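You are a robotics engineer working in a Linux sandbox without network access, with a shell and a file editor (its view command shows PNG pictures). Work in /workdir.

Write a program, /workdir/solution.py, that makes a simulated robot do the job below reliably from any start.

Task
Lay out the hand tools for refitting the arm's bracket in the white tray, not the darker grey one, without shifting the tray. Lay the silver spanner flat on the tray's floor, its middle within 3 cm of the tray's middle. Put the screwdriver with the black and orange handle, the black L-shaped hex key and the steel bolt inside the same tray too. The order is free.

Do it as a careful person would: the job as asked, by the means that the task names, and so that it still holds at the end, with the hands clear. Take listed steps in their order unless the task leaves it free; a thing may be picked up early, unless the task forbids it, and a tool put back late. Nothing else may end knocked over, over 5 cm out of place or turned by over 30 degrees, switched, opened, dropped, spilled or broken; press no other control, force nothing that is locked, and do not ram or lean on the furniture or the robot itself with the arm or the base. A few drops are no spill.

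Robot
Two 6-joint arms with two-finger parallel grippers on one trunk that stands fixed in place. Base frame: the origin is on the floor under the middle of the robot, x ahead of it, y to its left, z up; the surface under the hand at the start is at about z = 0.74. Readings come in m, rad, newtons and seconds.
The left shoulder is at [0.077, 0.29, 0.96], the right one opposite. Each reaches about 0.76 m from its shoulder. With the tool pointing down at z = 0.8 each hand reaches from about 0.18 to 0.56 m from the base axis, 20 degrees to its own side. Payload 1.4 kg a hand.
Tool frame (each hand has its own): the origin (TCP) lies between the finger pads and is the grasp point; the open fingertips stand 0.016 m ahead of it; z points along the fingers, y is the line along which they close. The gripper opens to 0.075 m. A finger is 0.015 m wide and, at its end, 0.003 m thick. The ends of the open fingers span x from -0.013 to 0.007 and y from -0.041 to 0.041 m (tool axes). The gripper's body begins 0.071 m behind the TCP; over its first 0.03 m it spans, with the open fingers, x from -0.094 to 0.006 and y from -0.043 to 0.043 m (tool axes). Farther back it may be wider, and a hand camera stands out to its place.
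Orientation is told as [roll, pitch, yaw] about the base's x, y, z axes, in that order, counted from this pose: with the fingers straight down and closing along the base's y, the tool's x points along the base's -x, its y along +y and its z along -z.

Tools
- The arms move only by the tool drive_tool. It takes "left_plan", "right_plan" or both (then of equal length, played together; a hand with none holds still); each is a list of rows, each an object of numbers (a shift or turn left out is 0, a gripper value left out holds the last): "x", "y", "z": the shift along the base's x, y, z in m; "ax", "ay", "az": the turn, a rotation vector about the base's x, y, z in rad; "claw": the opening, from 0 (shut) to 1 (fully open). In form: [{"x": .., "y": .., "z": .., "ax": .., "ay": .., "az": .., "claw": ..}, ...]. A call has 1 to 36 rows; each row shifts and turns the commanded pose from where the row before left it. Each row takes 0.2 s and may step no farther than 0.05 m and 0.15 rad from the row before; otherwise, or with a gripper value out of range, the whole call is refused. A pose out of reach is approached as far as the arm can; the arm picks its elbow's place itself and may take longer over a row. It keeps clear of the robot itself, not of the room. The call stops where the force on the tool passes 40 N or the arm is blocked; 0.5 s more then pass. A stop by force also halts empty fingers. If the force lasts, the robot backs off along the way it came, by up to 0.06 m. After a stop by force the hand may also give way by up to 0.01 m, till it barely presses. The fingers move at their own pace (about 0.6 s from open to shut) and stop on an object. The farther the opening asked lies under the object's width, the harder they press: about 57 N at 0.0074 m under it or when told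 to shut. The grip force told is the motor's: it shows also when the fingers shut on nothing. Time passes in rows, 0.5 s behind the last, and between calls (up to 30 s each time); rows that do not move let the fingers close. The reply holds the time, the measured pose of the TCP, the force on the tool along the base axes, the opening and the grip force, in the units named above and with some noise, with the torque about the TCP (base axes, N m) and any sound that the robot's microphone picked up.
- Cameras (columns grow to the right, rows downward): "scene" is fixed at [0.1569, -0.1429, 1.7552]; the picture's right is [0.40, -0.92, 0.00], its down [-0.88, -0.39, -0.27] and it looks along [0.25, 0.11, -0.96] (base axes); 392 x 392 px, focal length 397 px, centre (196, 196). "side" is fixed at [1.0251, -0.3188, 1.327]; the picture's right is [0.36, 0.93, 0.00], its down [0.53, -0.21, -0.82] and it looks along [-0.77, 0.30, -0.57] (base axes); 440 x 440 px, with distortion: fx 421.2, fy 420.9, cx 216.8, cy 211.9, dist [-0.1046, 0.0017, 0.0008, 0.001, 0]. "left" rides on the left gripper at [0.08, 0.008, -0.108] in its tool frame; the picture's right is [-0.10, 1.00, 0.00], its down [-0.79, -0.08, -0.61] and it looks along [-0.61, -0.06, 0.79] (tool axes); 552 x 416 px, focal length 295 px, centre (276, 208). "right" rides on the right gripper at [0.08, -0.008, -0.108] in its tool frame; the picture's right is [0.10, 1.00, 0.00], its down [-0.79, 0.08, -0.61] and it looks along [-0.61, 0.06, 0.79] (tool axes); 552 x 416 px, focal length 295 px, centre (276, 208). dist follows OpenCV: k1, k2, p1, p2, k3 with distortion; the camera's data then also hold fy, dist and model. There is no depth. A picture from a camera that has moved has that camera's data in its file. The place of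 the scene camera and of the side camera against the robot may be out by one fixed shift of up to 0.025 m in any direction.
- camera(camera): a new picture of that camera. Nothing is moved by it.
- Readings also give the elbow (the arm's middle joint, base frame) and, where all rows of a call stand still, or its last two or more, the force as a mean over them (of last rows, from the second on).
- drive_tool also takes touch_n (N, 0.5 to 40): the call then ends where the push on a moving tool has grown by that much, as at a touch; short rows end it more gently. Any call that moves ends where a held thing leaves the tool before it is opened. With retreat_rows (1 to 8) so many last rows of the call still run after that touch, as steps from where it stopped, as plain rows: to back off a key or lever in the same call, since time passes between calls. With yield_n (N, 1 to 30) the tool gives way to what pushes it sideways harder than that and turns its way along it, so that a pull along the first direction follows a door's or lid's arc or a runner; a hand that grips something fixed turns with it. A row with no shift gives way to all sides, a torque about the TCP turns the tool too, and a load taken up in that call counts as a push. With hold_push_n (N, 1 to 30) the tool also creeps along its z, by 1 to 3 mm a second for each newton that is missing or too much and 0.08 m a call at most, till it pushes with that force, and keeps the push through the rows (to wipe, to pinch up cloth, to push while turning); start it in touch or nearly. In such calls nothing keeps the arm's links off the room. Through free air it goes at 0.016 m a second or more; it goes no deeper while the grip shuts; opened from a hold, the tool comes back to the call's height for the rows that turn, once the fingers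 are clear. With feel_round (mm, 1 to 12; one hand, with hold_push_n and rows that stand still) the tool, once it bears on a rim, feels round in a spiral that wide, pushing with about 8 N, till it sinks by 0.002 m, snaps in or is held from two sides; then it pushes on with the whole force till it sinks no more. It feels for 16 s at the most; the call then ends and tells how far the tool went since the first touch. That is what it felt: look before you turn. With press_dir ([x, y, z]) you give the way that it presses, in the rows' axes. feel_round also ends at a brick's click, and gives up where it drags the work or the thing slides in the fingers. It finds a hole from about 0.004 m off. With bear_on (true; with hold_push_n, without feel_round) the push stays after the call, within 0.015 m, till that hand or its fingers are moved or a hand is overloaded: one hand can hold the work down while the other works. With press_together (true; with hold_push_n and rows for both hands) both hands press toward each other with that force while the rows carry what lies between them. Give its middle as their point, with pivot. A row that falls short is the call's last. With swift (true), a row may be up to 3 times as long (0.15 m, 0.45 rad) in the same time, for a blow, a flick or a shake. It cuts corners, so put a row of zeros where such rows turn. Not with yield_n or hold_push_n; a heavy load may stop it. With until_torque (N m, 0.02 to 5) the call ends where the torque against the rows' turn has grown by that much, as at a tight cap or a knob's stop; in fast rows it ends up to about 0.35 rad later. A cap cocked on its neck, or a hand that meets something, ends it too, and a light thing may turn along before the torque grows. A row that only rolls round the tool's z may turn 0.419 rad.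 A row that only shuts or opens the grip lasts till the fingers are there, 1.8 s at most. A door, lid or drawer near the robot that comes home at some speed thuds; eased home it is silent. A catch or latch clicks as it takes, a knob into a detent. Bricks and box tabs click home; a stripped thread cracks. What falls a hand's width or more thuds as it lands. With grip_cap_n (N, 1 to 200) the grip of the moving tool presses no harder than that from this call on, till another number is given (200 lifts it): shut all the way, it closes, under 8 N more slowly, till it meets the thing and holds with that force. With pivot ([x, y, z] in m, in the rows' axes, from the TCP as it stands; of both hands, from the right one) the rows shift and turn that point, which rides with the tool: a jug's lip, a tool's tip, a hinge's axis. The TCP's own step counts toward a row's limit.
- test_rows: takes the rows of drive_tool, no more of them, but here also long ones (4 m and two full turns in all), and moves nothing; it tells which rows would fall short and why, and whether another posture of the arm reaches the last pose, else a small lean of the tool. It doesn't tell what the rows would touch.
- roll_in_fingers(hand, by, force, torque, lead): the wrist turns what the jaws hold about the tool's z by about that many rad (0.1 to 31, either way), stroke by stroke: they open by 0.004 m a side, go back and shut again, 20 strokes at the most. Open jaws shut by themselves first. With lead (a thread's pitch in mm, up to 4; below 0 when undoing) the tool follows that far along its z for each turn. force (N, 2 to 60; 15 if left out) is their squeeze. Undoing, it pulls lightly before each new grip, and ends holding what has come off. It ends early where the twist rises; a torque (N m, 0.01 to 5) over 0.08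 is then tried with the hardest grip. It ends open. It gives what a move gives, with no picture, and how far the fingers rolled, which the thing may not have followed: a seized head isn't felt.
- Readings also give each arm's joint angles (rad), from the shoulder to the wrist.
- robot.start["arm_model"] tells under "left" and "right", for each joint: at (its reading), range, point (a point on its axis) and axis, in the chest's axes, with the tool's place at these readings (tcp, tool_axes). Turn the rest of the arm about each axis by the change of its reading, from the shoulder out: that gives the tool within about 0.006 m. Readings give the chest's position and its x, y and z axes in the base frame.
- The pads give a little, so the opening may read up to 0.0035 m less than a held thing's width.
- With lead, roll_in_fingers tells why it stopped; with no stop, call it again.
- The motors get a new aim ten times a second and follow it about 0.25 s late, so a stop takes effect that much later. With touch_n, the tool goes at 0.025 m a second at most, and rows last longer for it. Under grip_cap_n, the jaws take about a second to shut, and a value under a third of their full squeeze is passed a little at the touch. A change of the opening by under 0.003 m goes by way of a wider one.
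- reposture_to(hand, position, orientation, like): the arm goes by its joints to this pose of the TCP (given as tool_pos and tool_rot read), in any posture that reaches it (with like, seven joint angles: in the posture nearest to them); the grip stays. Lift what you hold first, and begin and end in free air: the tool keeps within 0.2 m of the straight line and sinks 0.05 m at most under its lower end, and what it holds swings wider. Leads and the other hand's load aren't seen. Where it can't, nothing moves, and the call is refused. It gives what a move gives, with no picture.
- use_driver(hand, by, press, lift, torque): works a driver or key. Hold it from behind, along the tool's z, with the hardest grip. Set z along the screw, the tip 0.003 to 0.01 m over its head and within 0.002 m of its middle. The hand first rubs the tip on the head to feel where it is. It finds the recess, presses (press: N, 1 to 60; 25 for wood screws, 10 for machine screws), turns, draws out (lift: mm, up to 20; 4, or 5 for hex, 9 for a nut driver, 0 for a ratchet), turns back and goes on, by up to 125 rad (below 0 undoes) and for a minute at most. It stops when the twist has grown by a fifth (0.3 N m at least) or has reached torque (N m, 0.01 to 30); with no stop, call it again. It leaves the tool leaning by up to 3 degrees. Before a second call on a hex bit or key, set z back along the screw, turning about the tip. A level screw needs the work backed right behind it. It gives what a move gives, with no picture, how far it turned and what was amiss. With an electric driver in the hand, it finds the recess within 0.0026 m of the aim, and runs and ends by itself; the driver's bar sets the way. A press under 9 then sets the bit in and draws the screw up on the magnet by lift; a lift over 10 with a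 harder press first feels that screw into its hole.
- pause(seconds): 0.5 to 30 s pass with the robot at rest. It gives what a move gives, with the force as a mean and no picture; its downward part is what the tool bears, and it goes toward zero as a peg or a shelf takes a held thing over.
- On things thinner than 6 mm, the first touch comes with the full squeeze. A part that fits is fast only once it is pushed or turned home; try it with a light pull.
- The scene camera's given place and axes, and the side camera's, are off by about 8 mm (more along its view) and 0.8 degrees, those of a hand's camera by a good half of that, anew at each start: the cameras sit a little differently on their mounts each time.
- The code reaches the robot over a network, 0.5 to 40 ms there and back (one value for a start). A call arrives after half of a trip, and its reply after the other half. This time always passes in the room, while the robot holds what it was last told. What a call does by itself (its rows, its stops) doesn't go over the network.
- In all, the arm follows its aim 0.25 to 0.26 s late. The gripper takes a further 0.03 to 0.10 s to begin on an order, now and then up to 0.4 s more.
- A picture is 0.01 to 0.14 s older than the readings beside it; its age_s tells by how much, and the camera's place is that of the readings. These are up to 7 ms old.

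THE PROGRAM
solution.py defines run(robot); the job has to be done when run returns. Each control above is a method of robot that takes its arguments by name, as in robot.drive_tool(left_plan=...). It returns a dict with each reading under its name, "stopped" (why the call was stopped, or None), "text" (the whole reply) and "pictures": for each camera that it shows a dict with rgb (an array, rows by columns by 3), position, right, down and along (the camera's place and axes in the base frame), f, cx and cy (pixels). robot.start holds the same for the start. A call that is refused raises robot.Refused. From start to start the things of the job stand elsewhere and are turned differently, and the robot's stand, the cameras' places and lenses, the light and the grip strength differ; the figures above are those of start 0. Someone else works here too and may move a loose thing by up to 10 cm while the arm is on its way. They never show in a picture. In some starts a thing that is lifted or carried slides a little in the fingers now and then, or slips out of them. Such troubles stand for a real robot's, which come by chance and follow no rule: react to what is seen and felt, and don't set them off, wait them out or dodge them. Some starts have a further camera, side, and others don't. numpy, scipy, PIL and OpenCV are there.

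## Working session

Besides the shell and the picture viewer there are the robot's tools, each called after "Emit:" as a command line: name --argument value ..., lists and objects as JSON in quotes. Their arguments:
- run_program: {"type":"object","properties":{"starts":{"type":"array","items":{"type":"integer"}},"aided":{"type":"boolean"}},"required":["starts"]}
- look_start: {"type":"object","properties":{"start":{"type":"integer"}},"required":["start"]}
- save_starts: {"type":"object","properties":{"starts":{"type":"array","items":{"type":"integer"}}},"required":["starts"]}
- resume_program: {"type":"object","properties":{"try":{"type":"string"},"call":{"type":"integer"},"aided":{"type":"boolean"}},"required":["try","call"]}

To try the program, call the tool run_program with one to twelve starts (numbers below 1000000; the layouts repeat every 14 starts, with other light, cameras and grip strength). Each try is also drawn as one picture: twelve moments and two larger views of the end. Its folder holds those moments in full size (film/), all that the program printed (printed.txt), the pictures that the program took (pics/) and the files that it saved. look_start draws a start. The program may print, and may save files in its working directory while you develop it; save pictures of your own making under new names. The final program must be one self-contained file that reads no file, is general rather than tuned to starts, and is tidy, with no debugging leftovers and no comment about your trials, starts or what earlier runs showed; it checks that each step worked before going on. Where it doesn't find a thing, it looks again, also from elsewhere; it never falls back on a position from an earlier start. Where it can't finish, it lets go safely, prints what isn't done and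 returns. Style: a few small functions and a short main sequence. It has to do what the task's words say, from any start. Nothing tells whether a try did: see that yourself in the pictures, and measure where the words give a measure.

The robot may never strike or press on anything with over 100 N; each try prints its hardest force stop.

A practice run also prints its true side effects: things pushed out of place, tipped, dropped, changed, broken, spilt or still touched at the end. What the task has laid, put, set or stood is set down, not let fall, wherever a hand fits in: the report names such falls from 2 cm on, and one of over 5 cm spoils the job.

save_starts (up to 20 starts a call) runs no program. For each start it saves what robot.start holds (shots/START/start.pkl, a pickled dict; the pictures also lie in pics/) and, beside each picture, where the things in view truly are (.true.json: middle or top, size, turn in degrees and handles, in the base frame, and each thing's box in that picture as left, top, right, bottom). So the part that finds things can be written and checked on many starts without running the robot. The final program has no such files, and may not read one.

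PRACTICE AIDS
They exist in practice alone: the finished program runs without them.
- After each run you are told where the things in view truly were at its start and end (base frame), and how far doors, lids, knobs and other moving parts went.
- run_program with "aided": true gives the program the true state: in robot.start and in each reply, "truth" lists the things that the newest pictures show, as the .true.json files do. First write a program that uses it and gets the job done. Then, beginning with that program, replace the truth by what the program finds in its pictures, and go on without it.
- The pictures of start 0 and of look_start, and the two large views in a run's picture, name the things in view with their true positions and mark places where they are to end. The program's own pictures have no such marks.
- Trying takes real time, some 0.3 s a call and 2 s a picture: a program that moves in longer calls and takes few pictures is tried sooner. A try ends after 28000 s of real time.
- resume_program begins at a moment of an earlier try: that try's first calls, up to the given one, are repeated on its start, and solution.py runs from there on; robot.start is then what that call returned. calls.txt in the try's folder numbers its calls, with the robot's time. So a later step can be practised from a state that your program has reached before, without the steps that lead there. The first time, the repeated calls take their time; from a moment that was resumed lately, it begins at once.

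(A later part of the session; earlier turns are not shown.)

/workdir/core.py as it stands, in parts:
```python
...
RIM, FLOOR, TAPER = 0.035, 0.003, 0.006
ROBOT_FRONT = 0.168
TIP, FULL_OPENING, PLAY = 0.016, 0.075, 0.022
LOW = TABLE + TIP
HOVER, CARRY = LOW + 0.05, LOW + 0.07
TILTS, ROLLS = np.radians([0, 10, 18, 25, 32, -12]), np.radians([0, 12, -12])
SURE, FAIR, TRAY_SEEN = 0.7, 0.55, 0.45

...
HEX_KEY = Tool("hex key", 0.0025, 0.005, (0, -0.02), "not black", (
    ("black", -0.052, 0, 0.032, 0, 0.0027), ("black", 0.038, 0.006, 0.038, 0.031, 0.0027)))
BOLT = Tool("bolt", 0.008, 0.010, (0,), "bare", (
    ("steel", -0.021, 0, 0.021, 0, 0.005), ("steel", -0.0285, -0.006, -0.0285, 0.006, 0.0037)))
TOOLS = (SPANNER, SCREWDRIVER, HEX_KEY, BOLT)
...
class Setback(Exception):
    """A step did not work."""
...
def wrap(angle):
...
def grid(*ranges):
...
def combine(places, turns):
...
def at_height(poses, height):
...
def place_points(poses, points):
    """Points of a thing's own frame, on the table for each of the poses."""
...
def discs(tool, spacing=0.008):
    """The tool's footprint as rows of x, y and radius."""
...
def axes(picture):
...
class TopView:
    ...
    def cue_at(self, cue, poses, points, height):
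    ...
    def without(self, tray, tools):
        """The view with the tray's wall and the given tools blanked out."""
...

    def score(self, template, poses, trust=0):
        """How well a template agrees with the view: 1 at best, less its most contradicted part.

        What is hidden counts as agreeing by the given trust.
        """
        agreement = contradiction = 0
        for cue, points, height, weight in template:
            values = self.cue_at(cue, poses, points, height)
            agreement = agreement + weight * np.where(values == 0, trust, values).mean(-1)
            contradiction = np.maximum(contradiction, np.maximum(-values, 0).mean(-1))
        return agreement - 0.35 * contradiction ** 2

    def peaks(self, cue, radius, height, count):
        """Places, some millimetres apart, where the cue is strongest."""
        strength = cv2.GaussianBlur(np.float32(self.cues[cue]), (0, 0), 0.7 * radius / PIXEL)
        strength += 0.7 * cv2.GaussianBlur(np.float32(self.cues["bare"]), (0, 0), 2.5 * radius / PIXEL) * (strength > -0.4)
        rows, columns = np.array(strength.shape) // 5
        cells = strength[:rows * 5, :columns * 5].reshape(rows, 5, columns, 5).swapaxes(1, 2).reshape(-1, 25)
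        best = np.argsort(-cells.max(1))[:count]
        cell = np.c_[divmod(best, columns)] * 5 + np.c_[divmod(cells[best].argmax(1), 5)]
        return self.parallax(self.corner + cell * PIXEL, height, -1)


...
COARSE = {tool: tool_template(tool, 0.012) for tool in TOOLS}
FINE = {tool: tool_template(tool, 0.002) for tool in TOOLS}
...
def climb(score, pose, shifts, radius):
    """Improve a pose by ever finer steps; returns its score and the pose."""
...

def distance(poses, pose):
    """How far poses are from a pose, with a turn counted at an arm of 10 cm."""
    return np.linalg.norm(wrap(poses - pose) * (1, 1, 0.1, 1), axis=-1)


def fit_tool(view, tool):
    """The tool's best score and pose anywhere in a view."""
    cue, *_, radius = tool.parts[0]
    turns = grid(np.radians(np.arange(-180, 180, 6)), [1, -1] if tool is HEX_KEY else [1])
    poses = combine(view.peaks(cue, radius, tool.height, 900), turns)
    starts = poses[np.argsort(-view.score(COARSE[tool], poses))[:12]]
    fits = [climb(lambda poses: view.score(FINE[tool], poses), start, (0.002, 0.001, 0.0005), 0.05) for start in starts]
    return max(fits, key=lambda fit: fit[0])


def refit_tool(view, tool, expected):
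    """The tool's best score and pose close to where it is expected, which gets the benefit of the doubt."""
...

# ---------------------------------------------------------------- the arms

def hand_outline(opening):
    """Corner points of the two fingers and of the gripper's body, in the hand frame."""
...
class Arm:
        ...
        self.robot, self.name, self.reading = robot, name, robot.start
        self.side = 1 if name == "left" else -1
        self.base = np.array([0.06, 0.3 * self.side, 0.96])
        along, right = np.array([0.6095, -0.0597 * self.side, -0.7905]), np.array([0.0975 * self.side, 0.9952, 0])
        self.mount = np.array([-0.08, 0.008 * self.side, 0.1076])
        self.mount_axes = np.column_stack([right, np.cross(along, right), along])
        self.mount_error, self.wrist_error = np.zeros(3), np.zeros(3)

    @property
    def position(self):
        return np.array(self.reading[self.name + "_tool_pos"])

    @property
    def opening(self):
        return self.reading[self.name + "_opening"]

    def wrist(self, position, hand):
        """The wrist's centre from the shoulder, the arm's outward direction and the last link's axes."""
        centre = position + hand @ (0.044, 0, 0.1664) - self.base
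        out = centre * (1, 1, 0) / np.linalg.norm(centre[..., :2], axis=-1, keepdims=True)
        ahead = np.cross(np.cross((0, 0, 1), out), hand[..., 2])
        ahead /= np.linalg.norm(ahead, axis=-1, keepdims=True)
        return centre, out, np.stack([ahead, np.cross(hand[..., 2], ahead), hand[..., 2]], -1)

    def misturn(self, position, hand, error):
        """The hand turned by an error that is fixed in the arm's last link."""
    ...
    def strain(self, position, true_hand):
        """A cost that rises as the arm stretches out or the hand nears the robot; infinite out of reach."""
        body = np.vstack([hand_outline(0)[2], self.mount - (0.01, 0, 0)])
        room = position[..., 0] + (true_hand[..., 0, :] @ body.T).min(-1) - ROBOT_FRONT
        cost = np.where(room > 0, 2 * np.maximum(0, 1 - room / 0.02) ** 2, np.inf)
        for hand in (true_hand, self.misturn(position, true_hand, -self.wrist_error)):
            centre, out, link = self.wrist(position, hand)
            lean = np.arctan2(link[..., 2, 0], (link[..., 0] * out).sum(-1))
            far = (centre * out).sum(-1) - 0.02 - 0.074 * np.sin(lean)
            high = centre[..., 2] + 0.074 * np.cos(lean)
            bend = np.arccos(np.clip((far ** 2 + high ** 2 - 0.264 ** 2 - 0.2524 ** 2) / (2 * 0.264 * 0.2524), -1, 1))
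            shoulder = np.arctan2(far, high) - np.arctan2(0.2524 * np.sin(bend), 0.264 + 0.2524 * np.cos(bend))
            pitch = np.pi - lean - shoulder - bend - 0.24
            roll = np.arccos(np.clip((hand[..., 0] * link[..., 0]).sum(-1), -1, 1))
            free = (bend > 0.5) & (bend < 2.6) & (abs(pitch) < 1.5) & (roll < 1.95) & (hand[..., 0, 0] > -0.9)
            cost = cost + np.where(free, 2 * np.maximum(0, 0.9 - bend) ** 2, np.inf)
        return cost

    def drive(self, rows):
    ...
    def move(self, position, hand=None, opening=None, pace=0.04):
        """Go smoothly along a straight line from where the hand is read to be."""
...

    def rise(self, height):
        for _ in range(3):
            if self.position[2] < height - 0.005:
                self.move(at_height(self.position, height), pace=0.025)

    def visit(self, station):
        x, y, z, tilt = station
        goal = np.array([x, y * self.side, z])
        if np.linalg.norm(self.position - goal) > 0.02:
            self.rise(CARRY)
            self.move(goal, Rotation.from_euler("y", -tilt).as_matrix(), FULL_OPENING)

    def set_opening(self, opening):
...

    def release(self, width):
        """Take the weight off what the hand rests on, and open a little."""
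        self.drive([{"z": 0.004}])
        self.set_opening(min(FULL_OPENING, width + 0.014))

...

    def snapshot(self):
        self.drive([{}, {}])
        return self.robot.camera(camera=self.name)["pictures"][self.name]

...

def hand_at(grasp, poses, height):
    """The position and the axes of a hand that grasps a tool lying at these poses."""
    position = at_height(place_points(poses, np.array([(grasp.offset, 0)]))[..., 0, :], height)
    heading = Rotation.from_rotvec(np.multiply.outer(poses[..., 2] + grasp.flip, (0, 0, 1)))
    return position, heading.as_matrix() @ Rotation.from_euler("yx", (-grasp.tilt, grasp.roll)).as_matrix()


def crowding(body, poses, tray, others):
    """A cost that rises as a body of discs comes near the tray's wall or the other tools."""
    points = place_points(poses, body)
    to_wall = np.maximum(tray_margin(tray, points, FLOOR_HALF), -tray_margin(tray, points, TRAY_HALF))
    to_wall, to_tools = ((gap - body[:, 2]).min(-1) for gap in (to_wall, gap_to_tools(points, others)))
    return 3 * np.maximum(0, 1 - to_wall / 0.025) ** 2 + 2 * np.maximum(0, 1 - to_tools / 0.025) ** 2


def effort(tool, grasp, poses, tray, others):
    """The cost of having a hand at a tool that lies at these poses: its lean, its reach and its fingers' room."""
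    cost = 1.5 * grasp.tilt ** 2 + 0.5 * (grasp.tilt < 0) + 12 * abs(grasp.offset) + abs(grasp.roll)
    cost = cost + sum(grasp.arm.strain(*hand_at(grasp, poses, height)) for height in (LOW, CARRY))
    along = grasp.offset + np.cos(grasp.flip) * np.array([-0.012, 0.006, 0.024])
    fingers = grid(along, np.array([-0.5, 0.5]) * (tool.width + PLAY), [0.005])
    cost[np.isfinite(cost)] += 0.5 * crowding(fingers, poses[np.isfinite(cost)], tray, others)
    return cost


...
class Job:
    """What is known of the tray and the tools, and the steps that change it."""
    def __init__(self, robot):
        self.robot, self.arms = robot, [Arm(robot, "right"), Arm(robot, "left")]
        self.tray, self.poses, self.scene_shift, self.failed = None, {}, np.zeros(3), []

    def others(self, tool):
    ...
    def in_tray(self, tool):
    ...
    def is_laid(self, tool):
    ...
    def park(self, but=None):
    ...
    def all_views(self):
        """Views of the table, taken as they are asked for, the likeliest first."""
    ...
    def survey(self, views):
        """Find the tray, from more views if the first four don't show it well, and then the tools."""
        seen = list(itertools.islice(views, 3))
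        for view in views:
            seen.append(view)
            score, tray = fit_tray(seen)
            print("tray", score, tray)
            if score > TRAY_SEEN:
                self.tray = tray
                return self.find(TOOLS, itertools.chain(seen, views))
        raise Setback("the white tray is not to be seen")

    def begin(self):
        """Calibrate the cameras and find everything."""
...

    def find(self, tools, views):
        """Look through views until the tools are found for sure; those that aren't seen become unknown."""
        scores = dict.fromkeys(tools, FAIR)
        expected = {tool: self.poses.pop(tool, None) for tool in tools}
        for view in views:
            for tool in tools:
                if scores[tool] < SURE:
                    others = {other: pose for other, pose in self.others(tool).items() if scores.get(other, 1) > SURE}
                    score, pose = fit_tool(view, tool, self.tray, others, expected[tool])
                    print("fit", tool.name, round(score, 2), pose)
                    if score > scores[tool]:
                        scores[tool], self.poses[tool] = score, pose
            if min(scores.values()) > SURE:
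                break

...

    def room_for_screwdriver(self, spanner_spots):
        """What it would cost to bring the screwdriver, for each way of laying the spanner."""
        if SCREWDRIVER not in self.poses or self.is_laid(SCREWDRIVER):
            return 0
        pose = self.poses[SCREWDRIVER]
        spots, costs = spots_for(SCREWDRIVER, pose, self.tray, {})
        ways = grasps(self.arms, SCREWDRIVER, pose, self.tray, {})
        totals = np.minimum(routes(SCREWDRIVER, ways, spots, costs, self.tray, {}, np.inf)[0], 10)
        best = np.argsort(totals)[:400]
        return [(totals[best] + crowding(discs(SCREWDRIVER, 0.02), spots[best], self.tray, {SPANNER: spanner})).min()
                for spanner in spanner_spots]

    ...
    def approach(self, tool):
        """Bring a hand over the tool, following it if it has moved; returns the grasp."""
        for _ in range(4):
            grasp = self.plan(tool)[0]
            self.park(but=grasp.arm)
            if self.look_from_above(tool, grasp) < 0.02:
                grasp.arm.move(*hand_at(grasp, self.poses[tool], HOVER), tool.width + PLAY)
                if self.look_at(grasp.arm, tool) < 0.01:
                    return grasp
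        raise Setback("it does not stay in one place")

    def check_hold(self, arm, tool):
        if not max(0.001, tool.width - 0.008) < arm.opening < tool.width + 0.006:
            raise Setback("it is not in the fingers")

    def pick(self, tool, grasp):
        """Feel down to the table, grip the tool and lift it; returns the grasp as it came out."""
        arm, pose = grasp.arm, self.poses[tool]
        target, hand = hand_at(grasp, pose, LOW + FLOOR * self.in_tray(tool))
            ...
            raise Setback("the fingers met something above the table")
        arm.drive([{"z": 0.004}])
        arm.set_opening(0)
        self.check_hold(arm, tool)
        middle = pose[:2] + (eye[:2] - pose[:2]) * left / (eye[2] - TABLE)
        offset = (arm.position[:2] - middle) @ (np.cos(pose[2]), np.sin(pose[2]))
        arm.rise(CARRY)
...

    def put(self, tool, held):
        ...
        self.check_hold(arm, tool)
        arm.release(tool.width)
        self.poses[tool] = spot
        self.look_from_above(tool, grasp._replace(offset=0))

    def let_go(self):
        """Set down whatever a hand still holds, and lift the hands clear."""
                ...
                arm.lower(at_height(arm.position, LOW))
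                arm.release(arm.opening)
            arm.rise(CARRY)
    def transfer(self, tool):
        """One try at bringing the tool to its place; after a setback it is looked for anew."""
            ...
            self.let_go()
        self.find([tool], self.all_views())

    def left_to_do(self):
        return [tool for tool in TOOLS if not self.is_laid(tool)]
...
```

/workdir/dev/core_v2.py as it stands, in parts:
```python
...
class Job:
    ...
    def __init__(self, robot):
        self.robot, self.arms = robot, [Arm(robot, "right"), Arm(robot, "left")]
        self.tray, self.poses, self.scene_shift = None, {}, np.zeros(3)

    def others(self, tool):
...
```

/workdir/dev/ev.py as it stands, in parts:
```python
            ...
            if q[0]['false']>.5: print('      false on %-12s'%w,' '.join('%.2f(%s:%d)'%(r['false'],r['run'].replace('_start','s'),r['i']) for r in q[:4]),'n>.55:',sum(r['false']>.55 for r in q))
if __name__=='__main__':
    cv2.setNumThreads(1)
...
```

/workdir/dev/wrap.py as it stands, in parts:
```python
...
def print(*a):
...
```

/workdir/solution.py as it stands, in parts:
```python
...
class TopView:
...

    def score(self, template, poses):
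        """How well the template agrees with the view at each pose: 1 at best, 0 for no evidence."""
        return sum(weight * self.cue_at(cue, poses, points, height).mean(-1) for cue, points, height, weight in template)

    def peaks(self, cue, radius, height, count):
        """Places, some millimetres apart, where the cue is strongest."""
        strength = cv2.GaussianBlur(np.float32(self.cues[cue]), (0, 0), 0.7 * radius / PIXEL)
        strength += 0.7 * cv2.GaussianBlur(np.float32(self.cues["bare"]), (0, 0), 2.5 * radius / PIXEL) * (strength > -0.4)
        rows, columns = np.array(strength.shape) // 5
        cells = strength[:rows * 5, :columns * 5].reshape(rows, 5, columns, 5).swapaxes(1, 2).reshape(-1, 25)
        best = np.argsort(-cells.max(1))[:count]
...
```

```bash
cd /workdir && python3 - <<'EOF'
s=open('core.py').read()
def rep(a,b,n=1):
    global s
    assert s.count(a)==n,(s.count(a),a)
    s=s.replace(a,b)
def between(a,b,new):
    global s
    i=s.index(a); j=s.index(b,i) if b else len(s)
    s=s[:i]+new+s[j:]
rep('("steel", -0.0285, -0.006, -0.0285, 0.006, 0.0037)','("any", -0.0285, -0.006, -0.0285, 0.006, 0.0037)')
between("    def score(self, template, poses, trust","    def peaks(",'''    def score(self, template, poses):
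        """How well a template agrees with the view, 1 at best, less a share for its most contradicted part."""
        agreement = contradiction = 0
        for cue, points, height, weight in template:
            values = self.cue_at(cue, poses, points, height)
            agreement = agreement + weight * values.mean(-1)
            contradiction = np.maximum(contradiction, np.maximum(-values, 0).mean(-1))
        return agreement - 0.35 * contradiction ** 2

''')
between("def fit_tool(","# ---------------------------------------------------------------- the arms",'''def fit_tool(view, tool, expected=None, trust=0.1):
    """The tool's best score and pose in a view; a fit where it was expected wins a tie and gains the trust."""
    def fit(start, shifts):
        return climb(lambda poses: view.score(FINE[tool], poses), start, shifts + (0.002, 0.001, 0.0005), 0.05)
    cue, *_, radius = tool.parts[0]
    turns = grid(np.radians(np.arange(-180, 180, 6)), [1, -1] if tool is HEX_KEY else [1])
    poses = combine(view.peaks(cue, radius, tool.height, 900), turns)
    starts = poses[np.argsort(-view.score(COARSE[tool], poses))[:12]]
    score, pose = max((fit(start, ()) for start in starts), key=lambda found: found[0])
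    if expected is not None:
        near_score, near = fit(expected, (0.005, 0.003))
        if near_score > score - 0.08:
            return near_score + trust, near
    return score, pose


''')
# arms
rep("ROBOT_FRONT = 0.168\n","ROBOT_FRONT = 0.168\nPADS = np.array([0.003, 0, -0.01])\n")
between("        body = np.vstack([hand_outline(0)[2]","            centre, out, link",'''        cost = 0
        for hand in (true_hand, self.misturn(position, true_hand, -self.wrist_error)):
            rear = np.minimum((hand[..., 0, :] @ hand_outline(0)[2].T).min(-1), hand[..., 0, :] @ self.mount - 0.032)
            room = position[..., 0] + rear - ROBOT_FRONT
''')
rep('''            cost = cost + np.where(free, 2 * np.maximum(0, 0.9 - bend) ** 2, np.inf)''',
'''            squeeze = 2 * np.maximum(0, 0.9 - bend) ** 2 + np.maximum(0, 1 - room / 0.02) ** 2
            cost = cost + np.where(free & (room > -0.003), squeeze, np.inf)''')
between("    def rise(self","    def visit",'''    def rise(self, height):
        for _ in range(5):
            if self.position[2] < height - 0.008:
                self.move(at_height(self.position, height), pace=0.025)
                if "robot's body" in self.reading["text"]:
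                    self.drive([{"x": 0.008}])

''')
between("    def release(self","    def snapshot",'''    def ease(self, push):
        """Back off upward until the hand presses less than this or comes free."""
        resting = self.position[2]
        for _ in range(8):
            if self.push > push and self.position[2] < resting + 0.001:
                self.drive([{"z": 0.003}])

    def release(self):
        """Lift the fingertips off what they rest on, and open a little."""
        self.ease(-np.inf)
        self.set_opening(min(FULL_OPENING, self.opening + 0.016))

    def lower(self, target, hand=None, patience=3):
        """Step down until the soft arm presses or no longer follows; returns how far over the target that is."""
        stalls, left = 0, self.position[2] - target[2]
        while left > -0.012 and stalls < (patience if left < 0.008 else 2 if self.push > 8 else 9):
            step = 0.003 if stalls else float(np.clip(left / 3, 0.003, 0.012))
            if left > 0.007 and not stalls:
                self.move(target + (0, 0, left - step), hand)
            else:
                self.drive([{"z": -step}])
            sunk, left = left - (self.position[2] - target[2]), self.position[2] - target[2]
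            stalls = stalls + 1 if sunk < 0.4 * step else 0
        return left

''')
rep('''    def wrist(self, position, hand):''','''    @property
    def push(self):
        return self.reading[self.name + "_ft_force"][2]

    def wrist(self, position, hand):''')
between("def hand_at(","def crowding",'''def hand_at(grasp, poses, height):
    """The position and the axes of a hand whose pads grasp a tool lying at these poses."""
    heading = Rotation.from_rotvec(np.multiply.outer(poses[..., 2] + grasp.flip, (0, 0, 1)))
    hand = heading.as_matrix() @ Rotation.from_euler("yx", (-grasp.tilt, grasp.roll)).as_matrix()
    grip = place_points(poses, np.array([(grasp.offset, 0)]))[..., 0, :]
    return at_height(grip - (hand @ PADS)[..., :2], height), hand


def lookout(grasp, tool, pose):
    """Where the grasp's hand sees the tool from as nearly above as the arm allows: position and axes."""
    places = []
    for tilt in TILTS[TILTS >= 0]:
        position, hand = hand_at(grasp._replace(offset=discs(tool)[:, 0].mean(), tilt=tilt), pose, LOW)
        position += hand @ (-0.02, 0, 0.1)
        position[0] = max(position[0], ROBOT_FRONT + 0.02 - (hand @ grasp.arm.mount)[0])
        places.append((grasp.arm.strain(position + (0.02, 0, 0), hand) + tilt ** 2, position, hand))
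    return min(places, key=lambda place: place[0])[1:]


''')
rep("np.array([-0.012, 0.006, 0.024])","np.array([-0.016, 0.002, 0.02])")
# job
rep("self.tray, self.poses, self.scene_shift, self.failed = None, {}, np.zeros(3), []",
    "self.tray, self.poses, self.scene_shift = None, {}, np.zeros(3)\n        self.set_down, self.failed = set(), []")
rep('''                return self.find(TOOLS, itertools.chain(seen, views))
''','''                for tool, its_views in zip(TOOLS, itertools.tee(itertools.chain(seen, views), len(TOOLS))):
                    self.find(tool, its_views)
                return
''')
between("    def find(self","    def room_for",'''    def find(self, tool, views, trust=0.1):
        """Look through views until the tool is found for sure; if it isn't seen, it becomes unknown."""
        best, expected = FAIR, self.poses.pop(tool, None)
        for view in views:
            score, pose = fit_tool(view.without(self.tray, self.others(tool)), tool, expected, trust)
            print("fit", tool.name, round(score, 2), pose)
            if score > best:
                best, self.poses[tool] = score, pose
            if best > SURE:
                break

    def look_at(self, arm, tool, trust=0.1):
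        """Find the tool again in a picture of this hand; returns whether it is where it was thought to be."""
        expected = self.poses[tool]
        self.find(tool, [arm.view(area=(expected[:2] - 0.28, expected[:2] + 0.28))], trust)
        if tool not in self.poses:
            raise Setback("it is not where it was expected")
        return np.linalg.norm(wrap(self.poses[tool] - expected) * (1, 1, 0.1, 1)) < 0.022

    def look_from_above(self, tool, grasp):
        grasp.arm.rise(CARRY)
        grasp.arm.move(*lookout(grasp, tool, self.poses[tool]), FULL_OPENING)
        return self.look_at(grasp.arm, tool)

''')
between("def distance(","def fit_tool(","")
rep("if self.look_from_above(tool, grasp) < 0.02:","if self.look_from_above(tool, grasp):")
rep("if self.look_at(grasp.arm, tool) < 0.01:","if self.look_at(grasp.arm, tool, trust=0.2):")
rep("if not max(0.001, tool.width - 0.008) < arm.opening < tool.width + 0.006:","if not 0.6 * tool.width < arm.opening < tool.width + 0.012:")
rep('''        arm.drive([{"z": 0.004}])
        arm.set_opening(0)
''','''        arm.ease(1 if self.in_tray(tool) else 5)
        self.set_down.discard(tool)
        arm.set_opening(0)
''')
rep("offset = (arm.position[:2] - middle) @","offset = ((arm.position + hand @ PADS)[:2] - middle) @")
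rep('''        arm.release(tool.width)
        self.poses[tool] = spot
        self.look_from_above(tool, grasp._replace(offset=0))
''','''        arm.release()
        self.poses[tool] = spot
        self.set_down.add(tool)
        self.look_from_above(tool, grasp)
''')
rep("arm.release(arm.opening)","arm.release()")
rep("self.find([tool], self.all_views())","self.find(tool, self.all_views())")
between("    def left_to_do",None,'''    def bring(self, tool):
        """Keep trying until the tool has been set down in its place, or is not to be found."""
        for _ in range(6):
            if tool in self.set_down and self.is_laid(tool):
                return
            self.transfer(tool)
            if tool not in self.poses:
                return

    def left_to_do(self):
        return [tool for tool in TOOLS if not self.is_laid(tool)]


def run(robot):
    job = Job(robot)
    try:
        job.begin()
        for _ in range(3):
            for tool in TOOLS:
                job.bring(tool)
            job.survey(job.all_views())
            if not job.left_to_do():
                break
        job.park()
    except Setback as trouble:
        print(trouble)
        job.let_go()
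    print("not done:", [tool.name for tool in job.left_to_do()])
''')
rep("SURE, FAIR, TRAY_SEEN = 0.7, 0.55, 0.45","SURE, FAIR, TRAY_SEEN = 0.74, 0.55, 0.42")
open('core.py','w').write(s)
EOF
cat core.py dev/wrap.py > solution.py; cd dev; python3 - <<'EOF'
s=open('lg.py').read()
s=s.replace("if __name__","def refit_tool(v,t,e):\n    a,p=climb(lambda q:v.score(FINE[t],q),e,(0.005,0.003,0.002,0.001,0.0005),0.05); return a+0.1,p\nif __name__",1)
open('lg.py','w').write(s)
EOF
python3 pl.py 2>&1 | grep -v "^[0-9]" | cut -c1-100 | awk '/^layout/{printf "\n%s:",$2;next}{sub(/plan /,"");sub(/ *\[ *0\.[0-9]+ +-?0\.[0-9]+ +-?[0-9.]+ +-?1\. *\]$/,"");gsub(/ +/," ");printf " | %s",$0}'; echo; export OMP_NUM_THREADS=1 OPENBLAS_NUM_THREADS=1; python3 ev.py 010 012
```

```text
0: | spanner right cost 2.29 0 [ 0. 25. 0.] 0.0 | screwdriver left cost 0.75 0 [0. 0. 0.] 0.0 | hex key right cost 2.79 -0.02 [180. -12. 0.] 12.0 | bolt left cost 1.68 0 [0. 0. 0.] -12.0
1: | spanner right cost 2.27 0 [ 0. 10. 0.] 0.0 | screwdriver left cost 1.41 0 [ 0. 18. 0.] 0.0 | hex key right cost 2.15 0 [0. 0. 0.] 0.0 | bolt right cost 2.18 0 [ 0. 32. 0.] 0.0
2: | spanner right cost 3.15 0 [ 0. 32. 0.] -12.0 | screwdriver left cost 0.99 0 [180. 0. 0.] 0.0 | hex key right cost 1.83 0 [180. 32. 0.] 0.0 | bolt left cost 2.58 0 [180. 32. 0.] 12.0
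3: | spanner right cost 3.03 0 [ 0. 18. 0.] -12.0 | screwdriver left cost 1.41 0 [180. 0. 0.] -12.0 | hex key right cost 2.97 0 [180. -12. 0.] 12.0 | bolt left cost 2.41 0 [0. 0. 0.] 0.0
4: | spanner right cost 4.68 0 [ 0. 32. 0.] -12.0 | screwdriver left cost 1.96 0 [ 0. 25. 0.] 12.0 | hex key right cost 2.33 0 [ 0. 32. 0.] 0.0 | bolt right cost 2.9 0 [ 0. 32. 0.] -12.0
5: | spanner right cost 2.44 0 [0. 0. 0.] 0.0 | screwdriver left cost 1.65 0 [180. 25. 0.] 0.0 | hex key right cost 1.18 0 [0. 0. 0.] 12.0 | bolt left cost 2.49 0 [ 0. 32. 0.] 12.0
6: | spanner right cost 3.12 0 [0. 0. 0.] 12.0 | screwdriver left cost 2.2 0 [ 0. 18. 0.] 12.0 | hex key right cost 1.17 0 [0. 0. 0.] 0.0 | bolt right cost 2.35 0 [ 0. 25. 0.] -12.0
7: | spanner right cost 3.16 0 [ 0. 18. 0.] -12.0 | screwdriver left cost 1.4 0 [ 0. 25. 0.] 0.0 | hex key right cost 1.76 0 [ 0. 25. 0.] -12.0 | bolt right cost 3.61 0 [180. 25. 0.] 0.0
8: | spanner right cost 2.31 0 [0. 0. 0.] 12.0 | screwdriver left cost 1.4 0 [ 0. 18. 0.] 0.0 | hex key right cost 1.79 0 [0. 0. 0.] 0.0 | bolt left cost 1.74 0 [180. 0. 0.] -12.0
9: | spanner right cost 2.36 0 [ 0. 18. 0.] 0.0 | screwdriver left cost 1.21 0 [180. 0. 0.] 0.0 | hex key right cost 2.0 -0.02 [180. 0. 0.] 12.0 | bolt right cost 2.11 0 [180. 32. 0.] 0.0
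10: | spanner right cost 3.3 0 [ 0. 25. 0.] -12.0 | screwdriver left cost 1.43 0 [180. 0. 0.] -12.0 | hex key right cost 1.75 0 [0. 0. 0.] 12.0 | bolt right cost 2.92 0 [180. 18. 0.] 0.0
11: | spanner right cost 3.65 0 [ 0. 32. 0.] 0.0 | screwdriver left cost 1.7 0 [180. 10. 0.] 0.0 | hex key right cost 1.99 0 [180. 32. 0.] 0.0 | bolt left cost 1.55 0 [180. 0. 0.] 0.0
12: | spanner right cost 3.43 0 [ 0. 32. 0.] -12.0 | screwdriver left cost 1.17 0 [180. 0. 0.] -12.0 | hex key right cost 1.74 0 [ 0. 32. 0.] 0.0 | bolt left cost 2.98 0 [0. 0. 0.] -12.0
13: | spanner right cost 2.5 0 [ 0. 18. 0.] 0.0 | screwdriver left cost 1.71 0 [180. 32. 0.] 0.0 | hex key right cost 0.49 0 [180. 0. 0.] 0.0 | bolt left cost 2.48 0 [ 0. 32. 0.] 0.0
spanner     far table    n 37 true [0.28 0.64 0.83] refit [0.38 0.74] wrongplace [0.37 0.5 ] err90 [4. 6.] wrong best 1 flipped 2
spanner     far tray     n 24 true [0.57 0.68 0.82] refit [0.67 0.78] wrongplace [0.34 0.36] err90 [5. 4.] wrong best 0 flipped 7
spanner     close table  n 30 true [0.51 0.56 0.71] refit [0.61 0.66] wrongplace [0.27 0.38] err90 [10.  3.] wrong best 0 flipped 2
spanner     close tray   n 14 true [0.65 0.72 0.76] refit [0.75 0.82] wrongplace [-0.04  0.36] err90 [12.  6.] wrong best 0 flipped 6
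      false on other        0.62(012s13:43) 0.60(012s11:30) 0.59(012s11:8) 0.59(012s13:13) n>.55: 11
screwdriver far table    n 31 true [0.66 0.71 0.82] refit [0.76 0.81] wrongplace [0.33 0.53] err90 [8. 8.] wrong best 0 flipped 0
screwdriver far tray     n 26 true [0.44 0.5  0.7 ] refit [0.54 0.6 ] wrongplace [0.39 0.4 ] err90 [13.  4.] wrong best 0 flipped 0
screwdriver close table  n 39 true [0.4  0.45 0.62] refit [0.5  0.55] wrongplace [0.1  0.35] err90 [15.  3.] wrong best 0 flipped 0
screwdriver close tray   n 12 true [0.58 0.59 0.73] refit [0.68 0.69] wrongplace [0.4  0.45] err90 [20.  5.] wrong best 1 flipped 0
hex key     far table    n 51 true [0.52 0.68 0.87] refit [0.62 0.78] wrongplace [0.27 0.43] err90 [6. 6.] wrong best 3 flipped 0
hex key     far tray     n 55 true [0.16 0.73 0.85] refit [0.26 0.83] wrongplace [0.31 0.36] err90 [5. 7.] wrong best 5 flipped 0
hex key     close table  n 31 true [0.64 0.67 0.79] refit [0.74 0.77] wrongplace [0.18 0.34] err90 [5. 7.] wrong best 1 flipped 0
hex key     close tray   n 14 true [0.72 0.77 0.92] refit [0.82 0.87] wrongplace [0.32 0.33] err90 [8. 4.] wrong best 0 flipped 0
      false on other        0.60(012s9:15) 0.57(012s8:14) 0.57(012s12:11) 0.57(012s10:0) n>.55: 10
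bolt        far table    n 73 true [0.67 0.72 0.81] refit [0.77 0.82] wrongplace [0.33 0.53] err90 [12.  6.] wrong best 0 flipped 1
bolt        far tray     n 27 true [0.33 0.45 0.77] refit [0.43 0.55] wrongplace [0.45 0.47] err90 [10.  5.] wrong best 2 flipped 6
bolt        close table  n 37 true [0.46 0.68 0.75] refit [0.56 0.78] wrongplace [0.26 0.32] err90 [12. 10.] wrong best 0 flipped 1
bolt        close tray   n  9 true [0.56 0.61 0.83] refit [0.66 0.71] wrongplace [0.47 0.6 ] err90 [11.  5.] wrong best 1 flipped 0
      false on floor        0.54(012s11:45) 0.36(012s11:41) 0.34(012s11:1) 0.34(010s2:1) n>.55: 0
      false on hex key      0.57(010s2:47) 0.57(010s2:39) 0.45(012s10:0) 0.45(012s10:19) n>.55: 2
      false on other        0.60(010s3:29) 0.60(012s10:37) 0.60(012s10:32) 0.59(012s7:24) n>.55: 16
      false on screwdriver  0.56(012s12:0) 0.46(010s0:0) 0.45(010s3:27) 0.45(010s3:24) n>.55: 1
      false on spanner      0.53(012s7:25) 0.51(010s2:43) n>.55: 0
      false on wall         0.55(012s5:24) 0.50(012s11:0) 0.50(012s5:5) 0.49(012s7:5) n>.55: 1
```

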